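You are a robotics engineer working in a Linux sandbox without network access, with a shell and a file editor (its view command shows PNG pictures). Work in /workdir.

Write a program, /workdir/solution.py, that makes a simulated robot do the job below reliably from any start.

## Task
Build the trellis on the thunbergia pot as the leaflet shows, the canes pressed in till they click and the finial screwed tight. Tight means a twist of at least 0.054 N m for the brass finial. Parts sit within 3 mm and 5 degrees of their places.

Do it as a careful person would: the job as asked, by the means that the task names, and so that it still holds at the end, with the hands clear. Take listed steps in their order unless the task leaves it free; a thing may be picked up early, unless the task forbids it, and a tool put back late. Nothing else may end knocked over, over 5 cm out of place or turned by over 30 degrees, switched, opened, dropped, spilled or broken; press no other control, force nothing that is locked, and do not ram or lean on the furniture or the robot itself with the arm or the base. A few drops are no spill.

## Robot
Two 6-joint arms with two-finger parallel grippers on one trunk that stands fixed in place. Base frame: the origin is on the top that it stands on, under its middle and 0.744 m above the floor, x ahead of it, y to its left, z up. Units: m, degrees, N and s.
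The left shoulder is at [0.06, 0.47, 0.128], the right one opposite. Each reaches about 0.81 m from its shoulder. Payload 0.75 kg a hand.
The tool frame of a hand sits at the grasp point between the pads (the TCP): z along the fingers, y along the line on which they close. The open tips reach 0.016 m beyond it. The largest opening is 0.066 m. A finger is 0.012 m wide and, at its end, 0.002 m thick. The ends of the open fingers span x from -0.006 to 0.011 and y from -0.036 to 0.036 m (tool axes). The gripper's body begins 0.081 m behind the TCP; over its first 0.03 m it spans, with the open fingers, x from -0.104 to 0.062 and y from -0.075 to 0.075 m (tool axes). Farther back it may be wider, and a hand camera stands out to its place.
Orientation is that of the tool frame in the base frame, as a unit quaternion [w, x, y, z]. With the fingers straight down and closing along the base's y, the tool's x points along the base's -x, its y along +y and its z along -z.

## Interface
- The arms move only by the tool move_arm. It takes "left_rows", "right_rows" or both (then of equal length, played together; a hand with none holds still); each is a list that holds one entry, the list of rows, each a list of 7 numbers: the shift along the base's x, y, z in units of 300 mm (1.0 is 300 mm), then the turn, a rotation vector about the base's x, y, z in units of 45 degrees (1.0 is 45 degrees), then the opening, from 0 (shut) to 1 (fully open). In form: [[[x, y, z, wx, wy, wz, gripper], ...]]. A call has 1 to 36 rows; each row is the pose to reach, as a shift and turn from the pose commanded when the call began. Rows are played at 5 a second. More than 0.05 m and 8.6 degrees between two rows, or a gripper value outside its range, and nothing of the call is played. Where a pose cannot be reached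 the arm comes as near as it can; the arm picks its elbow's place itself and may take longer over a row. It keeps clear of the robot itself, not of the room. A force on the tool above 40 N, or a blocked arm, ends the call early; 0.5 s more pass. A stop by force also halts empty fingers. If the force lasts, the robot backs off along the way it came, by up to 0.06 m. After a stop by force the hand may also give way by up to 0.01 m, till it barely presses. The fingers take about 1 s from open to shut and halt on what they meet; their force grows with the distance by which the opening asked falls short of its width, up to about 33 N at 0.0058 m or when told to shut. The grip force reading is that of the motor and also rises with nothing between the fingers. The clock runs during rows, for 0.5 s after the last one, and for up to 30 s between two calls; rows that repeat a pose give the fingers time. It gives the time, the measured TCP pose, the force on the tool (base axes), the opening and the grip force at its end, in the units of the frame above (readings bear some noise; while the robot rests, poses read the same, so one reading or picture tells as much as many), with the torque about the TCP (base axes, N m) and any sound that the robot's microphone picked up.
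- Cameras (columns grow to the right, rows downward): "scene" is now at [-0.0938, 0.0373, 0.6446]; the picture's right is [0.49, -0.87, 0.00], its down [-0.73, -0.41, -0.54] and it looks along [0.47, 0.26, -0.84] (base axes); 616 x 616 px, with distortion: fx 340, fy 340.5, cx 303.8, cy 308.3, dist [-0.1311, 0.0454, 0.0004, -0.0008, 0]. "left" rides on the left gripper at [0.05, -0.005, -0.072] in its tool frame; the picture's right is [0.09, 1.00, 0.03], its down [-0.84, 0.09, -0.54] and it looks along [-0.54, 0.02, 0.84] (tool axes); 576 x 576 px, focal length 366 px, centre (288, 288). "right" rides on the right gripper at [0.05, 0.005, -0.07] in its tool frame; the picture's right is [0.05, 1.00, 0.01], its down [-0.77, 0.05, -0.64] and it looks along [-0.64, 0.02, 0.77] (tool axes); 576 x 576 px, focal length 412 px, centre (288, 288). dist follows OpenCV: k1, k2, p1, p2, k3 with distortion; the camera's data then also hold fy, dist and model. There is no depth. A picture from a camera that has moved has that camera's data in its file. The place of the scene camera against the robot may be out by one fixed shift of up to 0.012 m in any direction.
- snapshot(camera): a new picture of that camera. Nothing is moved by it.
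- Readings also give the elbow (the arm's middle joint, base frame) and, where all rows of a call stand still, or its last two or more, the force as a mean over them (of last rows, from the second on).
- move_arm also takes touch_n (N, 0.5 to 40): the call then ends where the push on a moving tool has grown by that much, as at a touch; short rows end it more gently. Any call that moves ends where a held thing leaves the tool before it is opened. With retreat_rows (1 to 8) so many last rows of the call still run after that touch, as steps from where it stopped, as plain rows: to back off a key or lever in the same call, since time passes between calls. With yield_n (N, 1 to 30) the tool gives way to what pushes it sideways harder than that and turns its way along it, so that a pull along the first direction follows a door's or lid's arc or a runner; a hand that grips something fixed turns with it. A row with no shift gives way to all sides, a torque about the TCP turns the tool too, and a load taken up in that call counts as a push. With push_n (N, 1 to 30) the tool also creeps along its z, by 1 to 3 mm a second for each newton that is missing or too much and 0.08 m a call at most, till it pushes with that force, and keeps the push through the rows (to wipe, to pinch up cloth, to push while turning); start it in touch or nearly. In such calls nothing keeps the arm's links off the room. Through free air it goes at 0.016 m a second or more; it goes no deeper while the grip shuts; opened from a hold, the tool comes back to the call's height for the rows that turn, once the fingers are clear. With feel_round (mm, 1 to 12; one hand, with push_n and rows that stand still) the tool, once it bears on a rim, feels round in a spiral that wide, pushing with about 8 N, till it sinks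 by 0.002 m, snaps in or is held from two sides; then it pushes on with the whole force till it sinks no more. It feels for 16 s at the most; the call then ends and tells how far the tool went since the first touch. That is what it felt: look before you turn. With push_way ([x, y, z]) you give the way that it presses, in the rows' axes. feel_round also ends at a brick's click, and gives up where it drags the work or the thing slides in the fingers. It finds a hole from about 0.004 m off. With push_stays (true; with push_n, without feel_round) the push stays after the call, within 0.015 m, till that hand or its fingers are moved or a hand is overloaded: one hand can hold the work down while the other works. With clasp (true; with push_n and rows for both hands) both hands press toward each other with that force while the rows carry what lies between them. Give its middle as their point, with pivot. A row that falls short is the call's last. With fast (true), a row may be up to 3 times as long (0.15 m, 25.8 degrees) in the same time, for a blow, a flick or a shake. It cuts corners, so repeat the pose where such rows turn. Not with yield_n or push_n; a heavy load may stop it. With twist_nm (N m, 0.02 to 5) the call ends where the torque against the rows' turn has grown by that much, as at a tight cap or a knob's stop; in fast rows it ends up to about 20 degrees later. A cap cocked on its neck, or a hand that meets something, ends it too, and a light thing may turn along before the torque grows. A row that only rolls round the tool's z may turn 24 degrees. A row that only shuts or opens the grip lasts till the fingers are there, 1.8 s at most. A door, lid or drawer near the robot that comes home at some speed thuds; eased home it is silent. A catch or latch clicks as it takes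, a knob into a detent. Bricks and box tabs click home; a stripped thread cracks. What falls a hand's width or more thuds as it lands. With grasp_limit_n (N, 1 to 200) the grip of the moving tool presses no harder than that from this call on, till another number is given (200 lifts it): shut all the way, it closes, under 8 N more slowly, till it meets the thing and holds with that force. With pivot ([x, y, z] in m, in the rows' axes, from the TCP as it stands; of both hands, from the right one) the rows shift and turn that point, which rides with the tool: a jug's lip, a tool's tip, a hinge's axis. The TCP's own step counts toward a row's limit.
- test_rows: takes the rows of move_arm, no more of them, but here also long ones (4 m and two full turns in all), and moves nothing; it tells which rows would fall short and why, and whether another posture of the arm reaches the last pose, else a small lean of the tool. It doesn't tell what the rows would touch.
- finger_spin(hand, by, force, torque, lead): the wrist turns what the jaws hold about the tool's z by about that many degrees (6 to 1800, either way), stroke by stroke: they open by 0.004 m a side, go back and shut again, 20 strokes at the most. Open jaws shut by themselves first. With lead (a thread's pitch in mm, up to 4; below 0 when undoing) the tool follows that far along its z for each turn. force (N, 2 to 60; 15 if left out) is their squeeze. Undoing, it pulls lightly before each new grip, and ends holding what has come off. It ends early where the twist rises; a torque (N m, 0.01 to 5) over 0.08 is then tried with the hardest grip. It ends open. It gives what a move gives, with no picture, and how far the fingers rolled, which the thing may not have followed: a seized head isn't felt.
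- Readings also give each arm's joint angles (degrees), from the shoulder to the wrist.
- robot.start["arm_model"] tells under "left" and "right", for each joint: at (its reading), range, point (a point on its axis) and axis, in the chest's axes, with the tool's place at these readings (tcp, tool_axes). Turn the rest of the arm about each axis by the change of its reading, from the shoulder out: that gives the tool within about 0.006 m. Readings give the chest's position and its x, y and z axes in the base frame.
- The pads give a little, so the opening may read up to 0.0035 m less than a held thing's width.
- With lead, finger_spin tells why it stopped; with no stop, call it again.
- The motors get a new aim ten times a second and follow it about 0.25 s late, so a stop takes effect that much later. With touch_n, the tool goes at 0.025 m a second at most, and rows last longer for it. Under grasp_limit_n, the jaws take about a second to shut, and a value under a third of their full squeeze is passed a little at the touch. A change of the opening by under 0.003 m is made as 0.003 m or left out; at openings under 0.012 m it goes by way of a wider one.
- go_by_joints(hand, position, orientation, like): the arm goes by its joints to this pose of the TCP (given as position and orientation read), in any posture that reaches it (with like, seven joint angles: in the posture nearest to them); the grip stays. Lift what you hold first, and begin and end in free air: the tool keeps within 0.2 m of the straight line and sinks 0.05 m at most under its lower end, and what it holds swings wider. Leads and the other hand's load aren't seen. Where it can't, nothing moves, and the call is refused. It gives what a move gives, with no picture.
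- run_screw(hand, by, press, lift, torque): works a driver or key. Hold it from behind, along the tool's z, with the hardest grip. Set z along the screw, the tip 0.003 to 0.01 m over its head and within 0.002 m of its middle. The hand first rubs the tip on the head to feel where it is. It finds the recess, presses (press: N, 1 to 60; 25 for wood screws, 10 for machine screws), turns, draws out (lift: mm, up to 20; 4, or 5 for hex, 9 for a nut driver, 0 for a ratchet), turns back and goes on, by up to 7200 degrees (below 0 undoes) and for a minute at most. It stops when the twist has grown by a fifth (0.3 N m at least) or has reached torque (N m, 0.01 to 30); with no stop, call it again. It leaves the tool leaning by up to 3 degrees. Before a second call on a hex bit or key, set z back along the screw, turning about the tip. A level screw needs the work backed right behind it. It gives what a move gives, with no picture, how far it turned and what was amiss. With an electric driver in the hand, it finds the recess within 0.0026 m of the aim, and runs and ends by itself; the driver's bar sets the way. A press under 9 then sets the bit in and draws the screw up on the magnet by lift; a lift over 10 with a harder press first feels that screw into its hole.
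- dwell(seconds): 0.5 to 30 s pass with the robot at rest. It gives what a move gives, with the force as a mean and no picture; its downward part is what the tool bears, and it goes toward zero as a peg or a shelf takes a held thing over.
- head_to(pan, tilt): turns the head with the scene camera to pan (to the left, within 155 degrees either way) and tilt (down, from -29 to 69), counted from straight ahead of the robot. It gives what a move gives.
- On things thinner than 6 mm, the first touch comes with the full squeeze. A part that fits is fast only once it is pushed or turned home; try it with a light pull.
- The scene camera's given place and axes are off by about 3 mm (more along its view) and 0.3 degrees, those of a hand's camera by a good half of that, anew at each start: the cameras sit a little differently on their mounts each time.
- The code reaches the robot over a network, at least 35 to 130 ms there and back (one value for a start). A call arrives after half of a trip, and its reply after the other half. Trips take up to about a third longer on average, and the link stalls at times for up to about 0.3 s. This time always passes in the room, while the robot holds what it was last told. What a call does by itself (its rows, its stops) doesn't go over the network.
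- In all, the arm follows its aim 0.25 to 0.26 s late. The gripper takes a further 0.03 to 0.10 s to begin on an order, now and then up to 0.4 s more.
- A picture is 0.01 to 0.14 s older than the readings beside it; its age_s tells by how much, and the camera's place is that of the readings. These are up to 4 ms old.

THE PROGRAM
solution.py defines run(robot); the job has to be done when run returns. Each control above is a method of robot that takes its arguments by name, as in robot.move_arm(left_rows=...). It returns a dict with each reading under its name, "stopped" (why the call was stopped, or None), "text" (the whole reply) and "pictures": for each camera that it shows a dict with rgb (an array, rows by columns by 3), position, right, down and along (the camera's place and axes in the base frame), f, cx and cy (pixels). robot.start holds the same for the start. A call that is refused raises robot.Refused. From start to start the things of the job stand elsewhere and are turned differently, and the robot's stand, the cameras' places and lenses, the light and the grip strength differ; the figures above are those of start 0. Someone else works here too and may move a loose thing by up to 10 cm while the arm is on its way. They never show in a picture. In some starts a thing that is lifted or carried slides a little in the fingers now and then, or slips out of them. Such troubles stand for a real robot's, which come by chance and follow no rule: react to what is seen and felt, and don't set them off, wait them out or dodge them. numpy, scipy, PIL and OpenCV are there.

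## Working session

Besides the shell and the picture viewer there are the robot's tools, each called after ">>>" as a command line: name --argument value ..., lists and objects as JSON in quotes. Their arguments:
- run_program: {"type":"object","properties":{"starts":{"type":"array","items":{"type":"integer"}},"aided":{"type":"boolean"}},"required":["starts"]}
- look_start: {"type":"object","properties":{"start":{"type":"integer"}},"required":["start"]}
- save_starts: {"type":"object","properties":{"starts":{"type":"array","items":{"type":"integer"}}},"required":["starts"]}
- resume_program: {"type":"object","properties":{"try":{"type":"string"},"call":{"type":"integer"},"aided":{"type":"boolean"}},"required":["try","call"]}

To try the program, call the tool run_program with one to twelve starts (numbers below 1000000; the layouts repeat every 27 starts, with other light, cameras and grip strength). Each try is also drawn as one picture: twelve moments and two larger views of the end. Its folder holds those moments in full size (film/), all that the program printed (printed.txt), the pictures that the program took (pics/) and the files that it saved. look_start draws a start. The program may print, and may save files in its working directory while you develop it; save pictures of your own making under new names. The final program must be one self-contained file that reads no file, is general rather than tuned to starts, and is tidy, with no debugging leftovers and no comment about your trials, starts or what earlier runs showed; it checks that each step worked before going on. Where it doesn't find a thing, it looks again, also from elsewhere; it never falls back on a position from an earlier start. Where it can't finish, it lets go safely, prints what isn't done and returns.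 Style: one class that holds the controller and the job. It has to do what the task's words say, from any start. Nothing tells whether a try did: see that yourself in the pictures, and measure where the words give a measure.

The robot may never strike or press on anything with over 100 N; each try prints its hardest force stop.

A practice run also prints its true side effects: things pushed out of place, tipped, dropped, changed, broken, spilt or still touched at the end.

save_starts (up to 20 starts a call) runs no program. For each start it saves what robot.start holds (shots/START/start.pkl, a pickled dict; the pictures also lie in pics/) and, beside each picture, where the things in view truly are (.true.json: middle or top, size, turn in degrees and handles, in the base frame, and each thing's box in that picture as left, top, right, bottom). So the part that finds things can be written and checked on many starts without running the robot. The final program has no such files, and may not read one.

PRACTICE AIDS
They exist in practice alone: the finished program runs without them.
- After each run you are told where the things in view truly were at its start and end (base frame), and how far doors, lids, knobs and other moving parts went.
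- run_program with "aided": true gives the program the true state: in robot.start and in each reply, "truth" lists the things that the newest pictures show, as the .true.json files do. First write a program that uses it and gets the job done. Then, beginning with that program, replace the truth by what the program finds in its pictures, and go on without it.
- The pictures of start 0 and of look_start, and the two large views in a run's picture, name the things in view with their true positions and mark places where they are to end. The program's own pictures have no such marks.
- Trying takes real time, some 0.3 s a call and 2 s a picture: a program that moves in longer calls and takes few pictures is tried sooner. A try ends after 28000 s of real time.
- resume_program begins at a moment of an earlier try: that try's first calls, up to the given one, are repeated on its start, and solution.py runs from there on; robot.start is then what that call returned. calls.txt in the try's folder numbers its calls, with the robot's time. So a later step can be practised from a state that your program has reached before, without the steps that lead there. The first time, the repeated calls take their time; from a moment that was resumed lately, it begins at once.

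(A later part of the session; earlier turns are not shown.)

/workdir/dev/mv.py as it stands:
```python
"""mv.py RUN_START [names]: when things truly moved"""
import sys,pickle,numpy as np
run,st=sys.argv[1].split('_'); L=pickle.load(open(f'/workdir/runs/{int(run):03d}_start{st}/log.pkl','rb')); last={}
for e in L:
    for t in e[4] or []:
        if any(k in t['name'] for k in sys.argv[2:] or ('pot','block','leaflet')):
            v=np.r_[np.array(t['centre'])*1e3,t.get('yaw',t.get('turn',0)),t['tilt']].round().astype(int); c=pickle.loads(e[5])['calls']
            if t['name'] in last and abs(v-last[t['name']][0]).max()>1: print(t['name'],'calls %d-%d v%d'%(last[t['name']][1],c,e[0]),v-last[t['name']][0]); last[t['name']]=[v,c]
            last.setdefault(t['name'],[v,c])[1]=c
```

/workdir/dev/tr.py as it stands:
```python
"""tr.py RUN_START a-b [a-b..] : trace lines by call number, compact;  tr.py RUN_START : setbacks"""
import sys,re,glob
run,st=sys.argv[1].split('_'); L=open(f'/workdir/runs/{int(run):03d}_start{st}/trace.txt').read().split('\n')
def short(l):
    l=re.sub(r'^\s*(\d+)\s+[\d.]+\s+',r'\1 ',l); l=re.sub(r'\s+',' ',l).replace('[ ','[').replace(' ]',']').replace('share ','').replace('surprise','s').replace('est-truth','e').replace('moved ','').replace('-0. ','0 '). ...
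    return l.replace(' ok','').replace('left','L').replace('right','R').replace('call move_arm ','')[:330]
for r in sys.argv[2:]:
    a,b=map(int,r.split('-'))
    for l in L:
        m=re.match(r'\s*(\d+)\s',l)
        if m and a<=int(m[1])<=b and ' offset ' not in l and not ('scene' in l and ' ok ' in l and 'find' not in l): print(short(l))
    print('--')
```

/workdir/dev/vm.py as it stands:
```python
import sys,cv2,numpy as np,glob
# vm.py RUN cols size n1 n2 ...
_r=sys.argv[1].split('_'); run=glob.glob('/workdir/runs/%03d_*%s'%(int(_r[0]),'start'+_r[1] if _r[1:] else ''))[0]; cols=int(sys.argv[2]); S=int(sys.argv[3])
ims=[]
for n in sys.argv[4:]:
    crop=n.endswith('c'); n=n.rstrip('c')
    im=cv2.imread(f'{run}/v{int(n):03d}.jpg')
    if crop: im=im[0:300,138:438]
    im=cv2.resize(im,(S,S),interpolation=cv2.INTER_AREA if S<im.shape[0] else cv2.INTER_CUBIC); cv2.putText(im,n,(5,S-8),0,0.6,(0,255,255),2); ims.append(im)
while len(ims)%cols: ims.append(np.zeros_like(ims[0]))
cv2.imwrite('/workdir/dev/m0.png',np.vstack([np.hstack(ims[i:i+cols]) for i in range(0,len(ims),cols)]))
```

>>> run_program --starts '[12,13,24]' --aided true

```text
start 12: the program ran to its end; ended at 1756 s after 822 calls; force stops 0; side effects: none; picture: runs/026_start12/film.png
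truly, at the start (base frame, m): thunbergia pot middle [0.243, -0.014, 0.081], turned 163.0 degrees; trellis hoop middle [0.145, 0.196, 0.006], turned -20.0 degrees; trellis crown middle [0.428, 0.188, 0.022], turned -21.0 degrees; trellis cane middle [0.19, -0.13, 0.039], turned 83.0 degrees; trellis cane middle [0.242, -0.158, 0.039], turned -25.0 degrees; trellis cane middle [0.293, -0.185, 0.039], turned -1.0 degrees; trellis cane middle [0.345, -0.213, 0.039], turned 48.0 degrees; trellis cane middle [0.163, -0.181, 0.039], turned 27.0 degrees; trellis cane middle [0.214, -0.209, 0.039], turned 111.0 degrees; trellis cane middle [0.265, -0.237, 0.039], turned 123.0 degrees; trellis cane middle [0.317, -0.264, 0.039], turned 9.0 degrees; brass finial middle [0.217, -0.276, 0.002], turned -155.0 degrees; cane block middle [0.254, -0.197, 0.001], turned -118.0 degrees; leaflet middle [0.7, 0.22, 0.13], turned -96.0 degrees
truly, at the end (base frame, m): thunbergia pot middle [0.208, -0.036, 0.081], turned -48.0 degrees; trellis hoop middle [0.208, -0.036, 0.15], turned -48.0 degrees; trellis crown middle [0.208, -0.036, 0.255], turned 42.0 degrees; trellis cane middle [0.205, -0.102, 0.193], turned -79.0 degrees; trellis cane middle [0.142, -0.033, 0.104], turned -18.0 degrees; trellis cane middle [0.205, -0.102, 0.104], turned -34.0 degrees; trellis cane middle [0.274, -0.039, 0.104], turned -170.0 degrees; trellis cane middle [0.211, 0.03, 0.193], turned 157.0 degrees; trellis cane middle [0.274, -0.039, 0.193], turned -140.0 degrees; trellis cane middle [0.212, 0.03, 0.104], turned -78.0 degrees; trellis cane middle [0.142, -0.033, 0.193], turned -83.0 degrees; brass finial middle [0.208, -0.036, 0.296], turned -67.0 degrees; cane block middle [0.254, -0.196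, 0.001], turned -118.0 degrees
365 Setback with the crown on the canes: the crown doesn't show where it was
389 Setback with the crown on the canes: the crown doesn't show in the left hand
668 Setback with the finial on the crown: the crown doesn't show where it was
701 Setback with the hoop on the canes: the hoop isn't found
731 Setback with the finial on the crown: the crown doesn't show where it was
773 Setback with the hoop on the canes: the hoop doesn't show where it was
822 The trellis is built.

start 13: the program ran to its end; ended at 2220 s after 881 calls; force stops 3, the hardest at 55 N; side effects: none; picture: runs/026_start13/film.png
truly, at the start (base frame, m): thunbergia pot middle [0.219, 0.254, 0.088], turned 142.0 degrees; trellis hoop middle [0.412, 0.391, 0.014], turned -88.0 degrees; trellis crown middle [0.532, 0.266, 0.029], turned -138.0 degrees; trellis cane middle [0.15, 0.093, 0.046], turned -72.0 degrees; trellis cane middle [0.177, 0.043, 0.046], turned 71.0 degrees; trellis cane middle [0.204, -0.007, 0.046], turned -59.0 degrees; trellis cane middle [0.231, -0.058, 0.046], turned -105.0 degrees; trellis cane middle [0.1, 0.067, 0.046], turned -14.0 degrees; trellis cane middle [0.127, 0.016, 0.046], turned 98.0 degrees; trellis cane middle [0.153, -0.034, 0.046], turned -133.0 degrees; trellis cane middle [0.18, -0.085, 0.046], turned 52.0 degrees; brass finial middle [-0.067, 0.088, 0.01], turned -74.0 degrees; cane block middle [0.165, 0.004, 0.009], turned -152.0 degrees
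truly, at the end (base frame, m): thunbergia pot middle [0.217, 0.205, 0.088], turned -156.0 degrees; trellis hoop middle [0.232, 0.203, 0.129], turned -48.0 degrees; trellis crown middle [0.195, 0.258, 0.148], turned 2.0 degrees; trellis cane middle [0.156, 0.228, 0.109], turned 59.0 degrees; trellis cane middle [0.239, 0.266, 0.109], turned 170.0 degrees; trellis cane middle [0.237, 0.243, 0.194], turned 80.0 degrees; trellis cane middle [0.224, 0.127, 0.139], turned 19.0 degrees; trellis cane middle [0.194, 0.145, 0.109], turned 100.0 degrees; trellis cane middle [0.277, 0.183, 0.109], turned 152.0 degrees; trellis cane middle [0.167, 0.192, 0.168], turned -81.0 degrees; trellis cane middle [0.295, 0.178, 0.166], turned 164.0 degrees; brass finial middle [0.181, 0.291, 0.165], turned -163.0 degrees
478 Setback with the finial on the crown: the crown doesn't show where it was
505 Setback with the hoop on the canes: the hoop isn't found
541 Setback with the hoop on the canes: the hoop isn't found
577 Setback with the hoop on the canes: the hoop isn't found
623 Setback with the hoop on the canes: the hoop isn't found
670 Setback with the hoop on the canes: the hoop doesn't show where it was
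712 Setback with the hoop on the canes: the hoop isn't found
755 Setback with the hoop on the canes: the hoop isn't found
796 Setback with the hoop on the canes: the hoop isn't found
836 Setback with the hoop on the canes: the hoop isn't found
878 Setback with the hoop on the canes: the hoop isn't found
881 Not done: the hoop on the canes; the crown on the canes; the finial on the crown

start 24: the program ran to its end; ended at 2645 s after 1081 calls; force stops 0; side effects: none; picture: runs/026_start24/film.png
truly, at the start (base frame, m): thunbergia pot middle [0.382, 0.081, 0.08], turned -165.0 degrees; trellis hoop middle [0.249, 0.24, 0.007], turned 43.0 degrees; trellis crown middle [0.435, 0.443, 0.023], turned -50.0 degrees; trellis cane middle [0.118, 0.159, 0.039], turned 84.0 degrees; trellis cane middle [0.145, 0.11, 0.039], turned 1.0 degrees; trellis cane middle [0.171, 0.061, 0.039], turned 164.0 degrees; trellis cane middle [0.198, 0.012, 0.039], turned -126.0 degrees; trellis cane middle [0.069, 0.132, 0.039], turned -27.0 degrees; trellis cane middle [0.096, 0.083, 0.039], turned -18.0 degrees; trellis cane middle [0.122, 0.034, 0.039], turned -161.0 degrees; trellis cane middle [0.149, -0.015, 0.039], turned 72.0 degrees; brass finial middle [0.326, -0.108, 0.004], turned -4.0 degrees; cane block middle [0.134, 0.072, 0.003], turned -152.0 degrees
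truly, at the end (base frame, m): thunbergia pot middle [0.388, 0.027, 0.08], turned -95.0 degrees; trellis hoop middle [0.388, 0.028, 0.145], turned -95.0 degrees; trellis crown middle [0.387, 0.028, 0.246], turned 175.0 degrees; trellis cane middle [0.428, -0.021, 0.186], turned 71.0 degrees; trellis cane middle [0.429, -0.021, 0.101], turned -92.0 degrees; trellis cane middle [0.347, 0.076, 0.101], turned -141.0 degrees; trellis cane middle [0.339, -0.013, 0.186], turned -58.0 degrees; trellis cane middle [0.436, 0.068, 0.186], turned 4.0 degrees; trellis cane middle [0.347, 0.076, 0.186], turned 20.0 degrees; trellis cane middle [0.34, -0.014, 0.101], turned 0.0 degrees; trellis cane middle [0.436, 0.068, 0.101], turned -80.0 degrees; brass finial middle [0.387, 0.028, 0.285], turned 99.0 degrees
390 Setback with the finial on the crown: the crown doesn't show where it was
600 Setback with the finial on the crown: the crown doesn't show where it was
623 Setback with the finial on the crown: the crown doesn't show where it was
666 Setback with the hoop on the canes: the hoop doesn't show where it was
706 Setback with the hoop on the canes: the hoop isn't found
739 Setback with the finial on the crown: the crown doesn't show where it was
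761 Setback with the finial on the crown: the crown doesn't show where it was
807 Setback with the hoop on the canes: the hoop doesn't show where it was
860 Setback with the hoop on the canes: the hoop doesn't show where it was
867 Setback with the hoop on the canes: the left arm fell short of its aim
885 Setback with the hoop on the canes: no hand gets at the hoop
916 Setback with the finial on the crown: the crown doesn't show where it was
954 Setback with the hoop on the canes: the hoop isn't found
990 Setback with the hoop on the canes: the hoop isn't found
1033 Setback with the hoop on the canes: the hoop doesn't show where it was
1078 Setback with the hoop on the canes: the hoop doesn't show where it was
1081 Not done: the hoop on the canes; the crown on the canes; the finial on the crown
```

```bash
cd /workdir/dev; python3 mv.py 26_13 pot | head -12; grep -n "STEP the finial" ../runs/026_start13/trace.txt | head -1; python3 tr.py 26_13 395-478 | cut -c1-230 | grep -v opening | head -70
```

```text
thunbergia pot calls 60-71 v18 [-3  4  0  2  0]
thunbergia pot calls 85-96 v23 [-1  2  0 -1  0]
thunbergia pot calls 308-313 v72 [-1  2  0  0  0]
thunbergia pot calls 470-478 v95 [ -1  -2   0 -48   0]
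thunbergia pot calls 492-496 v102 [ 60 -30  19   6  30]
thunbergia pot calls 496-499 v103 [-147  -30  -19 -254  -30]
thunbergia pot calls 499-505 v104 [  6 -50   0 313   0]
thunbergia pot calls 530-532 v114 [  40    5    0 -328    0]
thunbergia pot calls 532-534 v115 [ 8 11  0 10  0]
thunbergia pot calls 788-793 v198 [37 39  0  2  0]
353: 316  516.9 STEP the finial on the crown
395 {'twist_nm': 0.0756} | F [-1.5, 2.1, 0.1] T [-0.06, -0.22, 0.04]
396 {'twist_nm': 0.0756} | F [-1.1, 1.0, 0.4] T [-0.16, -0.14, 0.01]
397 {'twist_nm': 0.0756} | F [0.6, 0.1, 0.9] T [-0.11, -0.05, 0.02]
402 v087 L finial 0.94 n 141 s 1 [-0.3 -0.5 -1 -0.2 -0.1 0.1] | e [8.5 1.7 -3.3] lean 0.8/0
402 v087 L crown 0.88 n 478 s 0 [-0.1 -0.1 -0.1 0 0 0] | e [8.5 2 -4.9] lean 0.4/0
405 settle [1.4 -1.7 -1.8] [1.4 -1.3 -1.5] [0.9 -0.4 -0.4]
407 {'twist_nm': 0.0756} | F [-1.9, 0.8, -2.7] T [-0.22, -0.15, 0.02]
408 {'twist_nm': 0.0756} | F [1.0, -0.5, -0.4] T [-0.04, -0.05, 0.01]
409 {'twist_nm': 0.0756} | F [1.1, -2.1, 1.7] T [0.07, 0.06, -0.01]
414 v088 L finial 0.97 n 156 s 1 [1.1 -0.3 -0.7 0 -0.1 -0.2] | e [8.3 0.6 -2.7] lean 0.8/0
414 v088 L crown 0.89 n 489 s 0 [0.1 0.1 0 0 0 0.1] | e [8.2 1 -4.9] lean 0.4/0
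415 settle [0.7 -0.4 -0.1]
417 {'twist_nm': 0.0756} | F [-0.7, 1.7, -1.0] T [-0.1, -0.2, 0.06]
418 {'twist_nm': 0.0756} | F [0.0, -1.0, 0.3] T [-0.11, -0.07, -0.03]
419 {'twist_nm': 0.0756} | F [0.4, -1.5, 0.0] T [-0.13, -0.02, 0.01]
424 v089 L finial 0.97 n 156 s 2 [-0.7 1.4 -0.6 0.2 0.2 0.2] | e [8.8 0.4 -2.3] lean 0.9/0
424 v089 L crown 0.92 n 505 s 0 [0 0.2 0.2 0 0 -0.1] | e [8.7 0.9 -4.9] lean 0.4/0
426 settle [1.8 -1 -1.2] [0.2 -1 -0.4]
428 {'twist_nm': 0.0756} | F [-1.4, 2.2, -0.4] T [-0.04, -0.16, 0.02]
429 {'twist_nm': 0.0756} | F [-2.2, 2.1, -0.3] T [-0.13, -0.07, 0.03]
430 {'twist_nm': 0.0756} | F [0.1, 0.2, 0.3] T [-0.17, 0.0, 0.03]
435 v090 L finial 0.96 n 151 s 2 [0.5 -1 -1.1 -0.1 -0.2 0.1] | e [8.1 0.8 -3.3] lean 0.9/0
435 v090 L crown 0.90 n 499 s 0 [-0.1 -0.2 0 0 0.1 -0.2] | e [8.1 1.2 -5] lean 0.4/0
436 settle [0.9 0.4 0.2]
438 {'twist_nm': 0.0756} | F [0.8, -1.5, 1.5] T [-0.02, -0.2, 0.04]
439 {'twist_nm': 0.0756} | F [1.5, -1.1, 1.3] T [-0.11, -0.04, 0.02]
440 {'twist_nm': 0.0756} | F [0.1, -1.1, 0.6] T [-0.08, -0.12, 0.07]
445 v091 L finial 0.93 n 152 s 3 [-0.8 1.1 -0.7 0.1 0.7 0.1] | e [8.7 0.6 -2.8] lean 0.8/0
445 v091 L crown 0.91 n 500 s 0 [0.2 0.2 0 0 0 0.1] | e [8.6 0.9 -5] lean 0.4/0
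447 settle [2 -3.3 0] [-0.4 -0.7 -1.6]
449 {'twist_nm': 0.0756} | F [-1.3, 0.0, -3.1] T [-0.04, -0.09, 0.02]
450 {'twist_nm': 0.0756} | F [-0.4, 1.2, -0.2] T [0.03, 0.1, 0.02]
451 {'twist_nm': 0.0756} | F [0.2, -0.4, -1.6] T [-0.05, 0.1, 0.03]
456 v092 L finial 0.95 n 158 s 1 [0.1 -1.1 -0.4 0.2 -0.3 0] | e [7.8 0.8 -3.2] lean 1.0/0
456 v092 L crown 0.91 n 500 s 0 [-0.1 -0.1 0.3 0 0.1 -0] | e [7.8 1.2 -5] lean 0.4/0
459 settle [-1 -1 0.4] [1.6 0.9 0.1] [-0.1 0 0.2]
461 {'twist_nm': 0.0756} STOPPED stopped in row 14 (L hand): the torque grew by the amount asked; the commanded pose is now the measured one | F [0.1, 0.2, 0.5] T [0.04, 0.1, -0.05]
464 v093 L finial 0.96 n 154 s 0 [-0.2 -0.2 -0.3 0 0 0.2] | e [7.7 0.6 -2.6] lean 1.0/0
464 v093 L crown 0.91 n 506 s 2 [-0.1 -0.2 0.2 0 0 0.9] | e [7.6 1 -5] lean 0.4/0
465 settle [0.3 -0.2 1.4]
467 {'twist_nm': 0.0756} STOPPED stopped in row 8 (L hand): the torque grew by the amount asked; the commanded pose is now the measured one | F [0.4, 1.4, 3.2] T [-0.06, 0.07, -0.11]
470 v094 L finial 0.95 n 151 s 0 [0.4 -0.1 -0.1 0.1 -0.1 -0.3] | e [7.9 0.6 -2.8] lean 1.2/0
470 v094 L crown 0.90 n 504 s 5 [0 0 -0.1 0 0 -1.6] | e [7.9 1 -5] lean 0.4/0
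471 settle [0.7 0.5 -0.8]
473 {'twist_nm': 0.0756} | F [-0.8, 1.3, -3.8] T [-0.09, -0.07, 0.21]
474 {'twist_nm': 0.0756} STOPPED stopped in row 8 (L hand): the held thing L the tool; the commanded pose is now the measured one | F [0.0, 0.6, 0.3] T [-0.01, 0.01, -0.03]
478 v095 L finial 0.95 n 153 s 3 [-0.4 -2 -0.4 -0.2 0.1 -0.2] | e [8.9 1.3 -3.1] lean 1.0/0
478 v095 L crown FAIL 0.43/0.46/0.44 n 233 s 0 [0 0 0 0 0 0] | e [8.8 1.9 -5] lean 0.4/0
478 Setback with the finial on the crown: the crown doesn't show where it was
478 RECOVER
--
```

```bash
cd /workdir/dev && awk '$1>=479 && $1<=499' ../runs/026_start13/trace.txt | grep -v offset | cut -c1-130 | sed 's/  */ /g' | head -40; python3 mv.py 26_12 pot | head -30;  python3 mv.py 26_24 pot | head -24
```

```text
 479 950.7 opening 44.0 -> 44.0 0.0
 480 952.5 settle [ 2.1 -2.4 -1.2]
 482 956.0 v096 scene pot ok share 0.73/0.73/0.73 n 148 surprise 1 moved [-0. -0.5 0.2 0. 0. 1.3] | est-truth [ 7.1 0.5
 482 956.0 v096 scene block ok share 0.98 n 152 surprise 0 moved [ 0.4 -0.4 0.4 -0. 0. -0.7] 
 482 956.0 v096 scene crown FAIL share 0.34/0.36/0.36 n 121 surprise 1 moved [ 0. 0. -0. -0. 0. 0.] | est-truth [ 8.9 1.5 -
 482 956.0 v096 scene hoop FAIL share 0.34/0.36/0.41 n 80 surprise 2 moved [ 0. 0. 0. -0. 0. -0.] | est-truth [ 7.6 2.3 -4.
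 482 956.0 v096 scene find hoop pot no merit 0.40 n 110 [220. 261. 135.] 
 483 963.5 call head_to {'pan': -21.1, 'tilt': 66} | F [0.8, 0.2, 0.3]
 484 963.5 v097 scene find hoop pot no merit 0.44 n 118 [220. 261. 135.] 
 484 963.5 v097 scene find hoop table no merit 0.43 n 73 [432. 384. -5.] 
 484 963.5 v097 scene find hoop table no merit 0.32 n 65 [447. 414. -5.] 
 485 967.2 call head_to {'pan': 48.9, 'tilt': 66} | F [0.7, -0.2, -0.4]
 486 967.2 v098 scene find hoop pot no merit 0.40 n 108 [220. 261. 135.] 
 487 970.2 call head_to {'pan': 13.9, 'tilt': 60.7} | F [1.3, -0.7, -1.4]
 488 970.2 v099 scene find hoop pot no merit 0.44 n 106 [220. 261. 135.] 
 488 970.2 travel left [370. 310. 174.] tilt 0 q [ 26. -2. 102. 3. 81. -59.]
 490 976.5 v100 left find hoop pot no merit 0.00 n 0 [220. 261. 135.] 
 490 976.5 travel left [263. 435. 174.] tilt 0 q [ 9. -30. 128. 3. 83. -137.]
 492 981.0 v101 left find hoop pot no merit 0.34 n 72 [220. 261. 135.] 
 492 981.0 travel left [132. 224. 230.] tilt 0 q [ 73. -21. 110. 3. 91. -133.]
 494 990.0 call move_arm {} STOPPED stopped in row 4 (left hand): the force on the tool passed its limit at 47 N (the readings 
 494 990.0 travel left [269. 110. 174.] tilt 0 q [ 59. 10. 86. 3. 84. -117.]
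 495 993.5 call move_arm {} | stops so far: 1, the hardest at 47 N F [-2.6, -0.3, 15.6]
 496 993.5 v102 left find hoop pot no merit 0.00 n 0 [220. 261. 135.] 
 496 993.5 travel left [308. 53. 175.] tilt 0 q [ 58. 25. 64. 3. 92. -13.]
 497 998.7 call move_arm {} STOPPED stopped in row 18 (left hand): the force on the tool passed its limit at 55 N (the readings
 497 998.7 travel left [123. 168. 175.] tilt 0 q [ 77. -10. 111. 3. 80. 66.]
 498 1002.8 call move_arm {} | stops so far: 2, the hardest at 55 N F [6.3, -6.1, 17.6]
 499 1002.8 v103 left find hoop pot no merit 0.05 n 48 [220. 261. 135.] 
 499 1002.8 travel left [ 88. 72. 156.] tilt 15 q [ 79. 2. 102. 16. 69. -56.]
thunbergia pot calls 152-164 v34 [-1 -2  0  0  0]
thunbergia pot calls 648-654 v125 [ 0 -2  0 -1  0]
thunbergia pot calls 654-668 v126 [ -7   1   0 -37   0]
thunbergia pot calls 687-689 v133 [-23 -20   0  28   0]
thunbergia pot calls 722-731 v147 [   0    0    0 -110    0]
thunbergia pot calls 742-745 v152 [0 2 0 2 0]
thunbergia pot calls 794-803 v169 [ -3  -2   0 -90   0]
thunbergia pot calls 803-809 v170 [ 0  1  0 -2  0]
thunbergia pot calls 135-140 v31 [-1  2  0  1  0]
thunbergia pot calls 235-243 v54 [-1  0  0  2  0]
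thunbergia pot calls 587-594 v116 [-2  2  0 -4  0]
thunbergia pot calls 594-600 v117 [ 1  0  0 -9  0]
thunbergia pot calls 612-623 v121 [  2   5   0 310   0]
thunbergia pot calls 680-682 v140 [ 21  -3   0 -22   0]
thunbergia pot calls 684-686 v142 [-24 -47   0  39   0]
thunbergia pot calls 730-739 v156 [   2    1    0 -106    0]
thunbergia pot calls 752-761 v160 [  1   4   0 -65   0]
thunbergia pot calls 820-822 v179 [ 10 -15   0 -11   0]
thunbergia pot calls 904-916 v196 [ -3  -3   0 -65   0]
```

```bash
cd /workdir/dev && for r in 12 24; do grep twist_nm ../runs/026_start$r/trace.txt | sed -E 's/^ *([0-9]+) .*0756\} (STOPPED stopped in row ([0-9]+) \([a-z ]+\): the (t|h))?.* T \[.*, (.*)\]/\1:\4\3=\5/' | tr '\n' ' '; echo; done; python3 tr.py 26_12 640-668 | grep -v 'opening\|settle'| cut -c1-200; python3 tr.py 26_12 355-389 | cut -c1-200; python3 tr.py 26_24 375-390 | cut -c1-200
```

```text
489:=0.06 490:=0.08 497:=0.07 498:=0.06 505:=0.07 506:=0.07 513:=0.05 514:=0.08 521:=0.07 522:=0.1 529:=0.03 530:=0.09 537:=0.04 538:=0.09 545:=0.03 546:=0.07 553:=0.07 554:=0.03 561:=0.08 562:=0.08 570:=0.06 571:=0.07 578:=0.06 579:=0.09 586:=0.05 587:=0.09 594:=0.1 595:=0.07 602:=0.04 603:=0.06 610:=0.04 611:=0.08 618:=0.08 619:=0.11 626:=0.04 627:=0.1 637:=0.05 638:=0.05 645:t13=0.05 651:t4=-0.07 663:=0.32 664:=0.37 726:=0.27 727:=0.29 798:=0.3 799:=0.26 806:t4=-0.13 813:t3=-0.14 
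428:=0.09 429:=0.11 438:=0.11 439:=0.09 446:=0.06 447:=0.05 455:=0.11 456:=0.09 463:=0.07 464:=0.12 471:=0.05 472:=0.06 479:=0.07 480:=0.08 487:=0.09 488:=0.09 496:=0.07 497:=0.07 504:t21=0.08 511:=0.07 512:=0.06 519:=0.1 520:=0.11 527:=0.11 528:=0.06 535:=0.05 536:=0.06 543:t21=-0.08 550:=0.1 551:=0.08 558:=0.06 559:=0.05 566:=0.1 567:=0.06 574:=0.06 575:=0.08 582:=0.09 583:=0.09 590:t17=-0.12 597:t4=-0.07 618:=0.22 619:=0.24 734:=0.26 735:=0.31 757:=0.21 911:=0.27 912:=0.26 
642 v123 R finial 0.96 n 150 s 1 [-0.4 0.5 -0.3 -0.2 0.4 -0.2] | e [0.5 3.1 -1] lean 1.2/0
642 v123 R crown 0.79/0.79 n 359 s 0 [0.1 0 0.1 0 0 0] | e [0.6 3.1 -1.5] lean 0.3/0
645 {'twist_nm': 0.0756} STOPPED stopped in row 13 (R hand): the torque grew by the amount asked; the commanded pose is now the measured one | F [-0.9, -0.2, -0.3] T [0.03, -0.01, 0.05]
648 v124 R finial 0.96 n 151 s 0 [-0.1 0.1 -0.1 0 -0.4 0.2] | e [0.3 4 -1.2] lean 1.3/0
648 v124 R crown 0.82/0.83 n 382 s 0 [-0.1 0 0.1 0 0 0.1] | e [0.4 4.1 -1.5] lean 0.3/0
651 {'twist_nm': 0.0756} STOPPED stopped in row 4 (R hand): the torque grew by the amount asked; the commanded pose is now the measured one | F [-1.7, -3.8, -4.3] T [0.12, -0.15, -0.07]
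654 v125 R finial 0.97 n 160 s 3 [0.5 -1.4 0.4 0 0.2 0.3] | e [0.2 3.3 -0.9] lean 1.3/0
654 v125 R crown 0.77/0.78/0.81 n 373 s 1 [0 0.2 0 0 0.1 -0.4] | e [0.1 3.6 -1.5] lean 0.3/0
663 {'twist_nm': 0.0756} | F [-0.5, -5.6, 0.7] T [0.18, 0.09, 0.32]
664 {'twist_nm': 0.0756} | F [0.0, -5.0, 0.7] T [0.28, 0.17, 0.37]
668 v126 R finial 0.77/0.91 n 133 s 8 [-4.7 3.2 -0.3 -0.5 -0.2 0.1] | e [4.4 3.6 -1.1] lean 0.9/0
668 v126 R crown FAIL -0.25/0.34/0.35 n 158 s 3 [0 0 0 0 0 -0] | e [5.1 3.7 -2.5] lean 0.3/0
668 Setback with the finial on the crown: the crown doesn't show where it was
668 RECOVER
--
356 {'push_n': 28} | heard: snap F [2.3, 2.2, 29.9]
359 settle [2.1 2.6 -9.6] [0.5 0.5 -1.4]
359 STEP the crown on the canes
359 travel L [439 216 86] tilt 30 q [21 22 92 34 68 -103]
365 v079 L crown FAIL -0.02/-0.06/0.10 n 84 s 10 [0 0 0 0 0 -0] | e [14.4 61.8 -0.9] lean 0.0/0
365 Setback with the crown on the canes: the crown doesn't show where it was
365 RECOVER
366 opening 43.7 -> 43.8 0.0
367 settle [-0.4 -0.4 -1.4]
371 v080 scene crown FAIL 0.13/0.18/0.22 n 39 s 2 [0 0 0 0 0 0] | e [14.5 61.6 -0.8] lean 0.0/0
371 v080 scene find crown hoop no merit 0.22 n 79 [243 -14 222] 
371 v080 scene find crown table merit 0.97 n 228 [414 135 -10] | e [1.5 3.8 -0.9] lean 0.0/0
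371 STEP the crown on the canes
371 travel L [407 109 86] tilt 30 q [55 44 54 -23 98 124]
375 v081 L crown 0.96 n 636 s 0 [-0.2 1.2 -0.5 0.1 0 0.5] | e [0.8 4.4 -0.9] lean 0.0/0
376 settle [1.1 -0.6 -0.5]
378 v082 L crown 0.93 n 502 s 0 [-0.3 0 0 0 0.1 0.1] | e [0.6 4.4 -0.8] lean 0.0/0
381 settle [0.1 1.5 0.5] [-1 0.6 -0.3] [0 -0.5 0.2]
382 opening 0.0 -> 22.6 33.0
383 settle [0.1 -1 -1.9]
384 v083 L crown 0.90 n 445 s 0 [-0.2 0 -0.3 0.1 0 -0.3] | e [0.4 4.8 -1] lean 0.2/0
384 travel L [243 -14 316] tilt 30 q [61 20 51 23 86 -43]
389 v084 L crown FAIL 0.48/0.54/0.49 n 290 s 2 [0 0 0 0 0 0] | e [1.1 3.8 -1.6] lean 3.4/3
389 Setback with the crown on the canes: the crown doesn't show in the L hand
389 RECOVER
--
375 v083 R find finial table merit 0.83 n 59 [319 -128 3] | e [4.4 -5.8 -1.2] lean 90.0/90
375 travel R [334 -110 60] tilt 10 q [52 31 78 4 83 5]
377 v084 R finial 0.77/0.77/0.91 n 90 s 1 [-2 -1 0.6 -0.7 3.1 0.3] | e [6.7 -4 -1.2] lean 90.0/90
378 settle [0.7 0.4 1.1]
380 v085 R finial 0.94 n 144 s 11 [-1.4 1.2 -3 0.8 -0.4 -0.4] | e [4.5 -5.8 -0.7] lean 90.1/90
383 settle [-0.7 0.1 -3.4] [0.9 -1 -0.7] [0.7 0 0.9]
384 opening 0.0 -> 20.8 33.2
385 settle [0.2 0.2 -2]
386 v086 R finial 0.94 n 88 s 0 [-0.2 0.6 0.3 -0.3 -0.1 0] | e [4.7 -5.7 -0.4] lean 90.4/90
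386 travel R [377 75 319] tilt 80 q [74 27 64 -74 55 85]
390 v087 R finial 0.87/0.79 n 83 s 2 [0.1 0.1 0 0.2 -0.7 -0] | e [7.7 -3.7 -1.5] lean 2.3/3
390 v087 R hoop FAIL 0.00/0.00/0.00 n 0 s 0 [0 0 0 0 0 0] | e [7.5 -4.5 -1.5] lean 0.7/0
390 v087 R crown FAIL 0.40/0.48/0.53 n 34 s 13 [0 0 0 0 0 0] | e [6.4 -5.9 -0.9] lean 0.5/0
390 Setback with the finial on the crown: the crown doesn't show where it was
390 RECOVER
--
```

```bash
cd /workdir/dev && python3 vm.py 26_12 2 440 84 125 && cp m0.png m1.png && python3 vm.py 26_24 2 440 87 91 && python3 -c "
import cv2,numpy as np
cv2.imwrite('m0.png',np.vstack([cv2.imread('m1.png'),cv2.imread('m0.png')]))"; python3 tr.py 26_24 396-425 | cut -c1-170; python3 tr.py 26_12 390-412 | cut -c1-170
```

```text
396 v089 R finial 0.88/0.88 n 87 s 2 [-0.1 -0.1 -0.2 -0.1 0.6 -0] | e [3 -4.8 0.3] lean 73.4/72
396 travel R [387 69 320] tilt 80 q [42 31 59 81 61 -81]
400 v090 R finial 0.93 n 88 s 2 [-0.2 0.1 0.2 -0.1 -0.6 0] | e [7.2 -3.9 -1.2] lean 0.3/0
400 v090 R hoop FAIL 0.00/0.00/0.00 n 0 s 0 [0 0 0 0 0 0] | e [6.7 -5.7 -1.7] lean 0.5/0
400 v090 R crown 0.87/0.87 n 106 s 2 [-0.9 1.3 -1 -0.8 0.2 -0.3] | e [7.5 -5.1 -0] lean 0.3/0
403 settle [2.7 -0.4 -6.7] [0.3 0.7 -5.5] [0.1 0.7 -1.4]
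404 v091 R finial 0.95 n 90 s 1 [0.3 0.1 -0.2 0 -0.2 -0] | e [8.4 -4.3 -0.3] lean 0.4/0
404 v091 R hoop FAIL 0.00/0.00/0.00 n 0 s 0 [0 0 0 0 0 0] | e [8.3 -4.1 -0.8] lean 0.5/0
404 v091 R crown 0.89 n 153 s 6 [-0.3 0 -0.4 -0.1 0.4 -0.2] | e [7.6 -4.9 0.1] lean 0.3/0
407 settle [-0.6 0.4 2] [-0.7 0.4 2.5] [0.1 -0.7 0.9]
409 {'push_n': 4} | F [3.0, 1.0, 4.8]
411 v092 R hoop FAIL 0.00/0.00/0.00 n 0 s 0 [0 0 0 0 0 0] | e [8.4 -3 -0.6] lean 0.5/0
411 v092 R crown 0.90 n 545 s 1 [-0.2 -0.6 0.2 0 0.1 -0] | e [8.5 -3 0.1] lean 0.3/0
411 v092 R finial 0.94 n 91 s 2 [-0.1 0 -0.2 0.2 0.1 -0] | e [8.3 -3.9 0.8] lean 0.7/0
412 opening 30.5 -> 30.7 0.0
414 settle [2.5 1.6 -14.6] [1 -0.6 1]
415 v093 R hoop FAIL 0.00/0.00/0.00 n 0 s 0 [0 0 0 0 0 -0] | e [8.3 -4 -0.6] lean 0.5/0
415 v093 R crown 0.86/0.86 n 383 s 2 [-0.6 1.1 0.3 -0.1 0.3 -0.1] | e [7.8 -4.6 0.3] lean 0.3/0
415 v093 R finial 0.80/0.87 n 86 s 2 [-0.9 1.7 1.3 2.4 0.9 -0] | e [7.6 -4.9 1.4] lean 2.5/0
415 travel L [353 77 333] tilt 36 q [68 21 49 -38 98 57]
421 v094 L finial 0.96 n 126 s 6 [0.4 -0.9 -0.5 -1.5 -1.2 -0.2] | e [7.5 -5 0.7] lean 1.0/0
422 settle [0.4 -0.3 1.7]
424 v095 L finial 0.96 n 153 s 0 [-0.2 -0.2 0.1 0 -0.2 0.1] | e [7.3 -5 0.8] lean 1.1/0
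425 settle [0.6 -0.2 0.7]
--
400 settle [-0.1 -1.1 -22.4] [-0.1 -1.1 -22.4] [-0.1 -1.1 -22.4] [-0.1 -1.1 -22.4] [-0.1 -1.1 -22.4] [-0.1 -1.1 -22.4] [-0.1 -1.1 -22.4] [-0.1 -1.1 -22.4] [-0.1 -1.1 -22.
404 STEP the crown on the canes
405 v086 L crown FAIL 0.23/0.58/0.46 n 331 s 1 [0 0 0 0 0 0] | e [-2.5 3.7 -0.6] lean 26.7/22
405 travel L [99 150 84] tilt 30 q [101 3 121 -31 65 117]
409 {'push_n': 4} | F [0.3, 0.6, 4.3]
411 opening 30.8 -> 31.0 0.0
412 settle [-0.6 1.4 -2.3]
412 travel R [100 133 90] tilt 20 q [86 40 58 1 63 -7]
--
```

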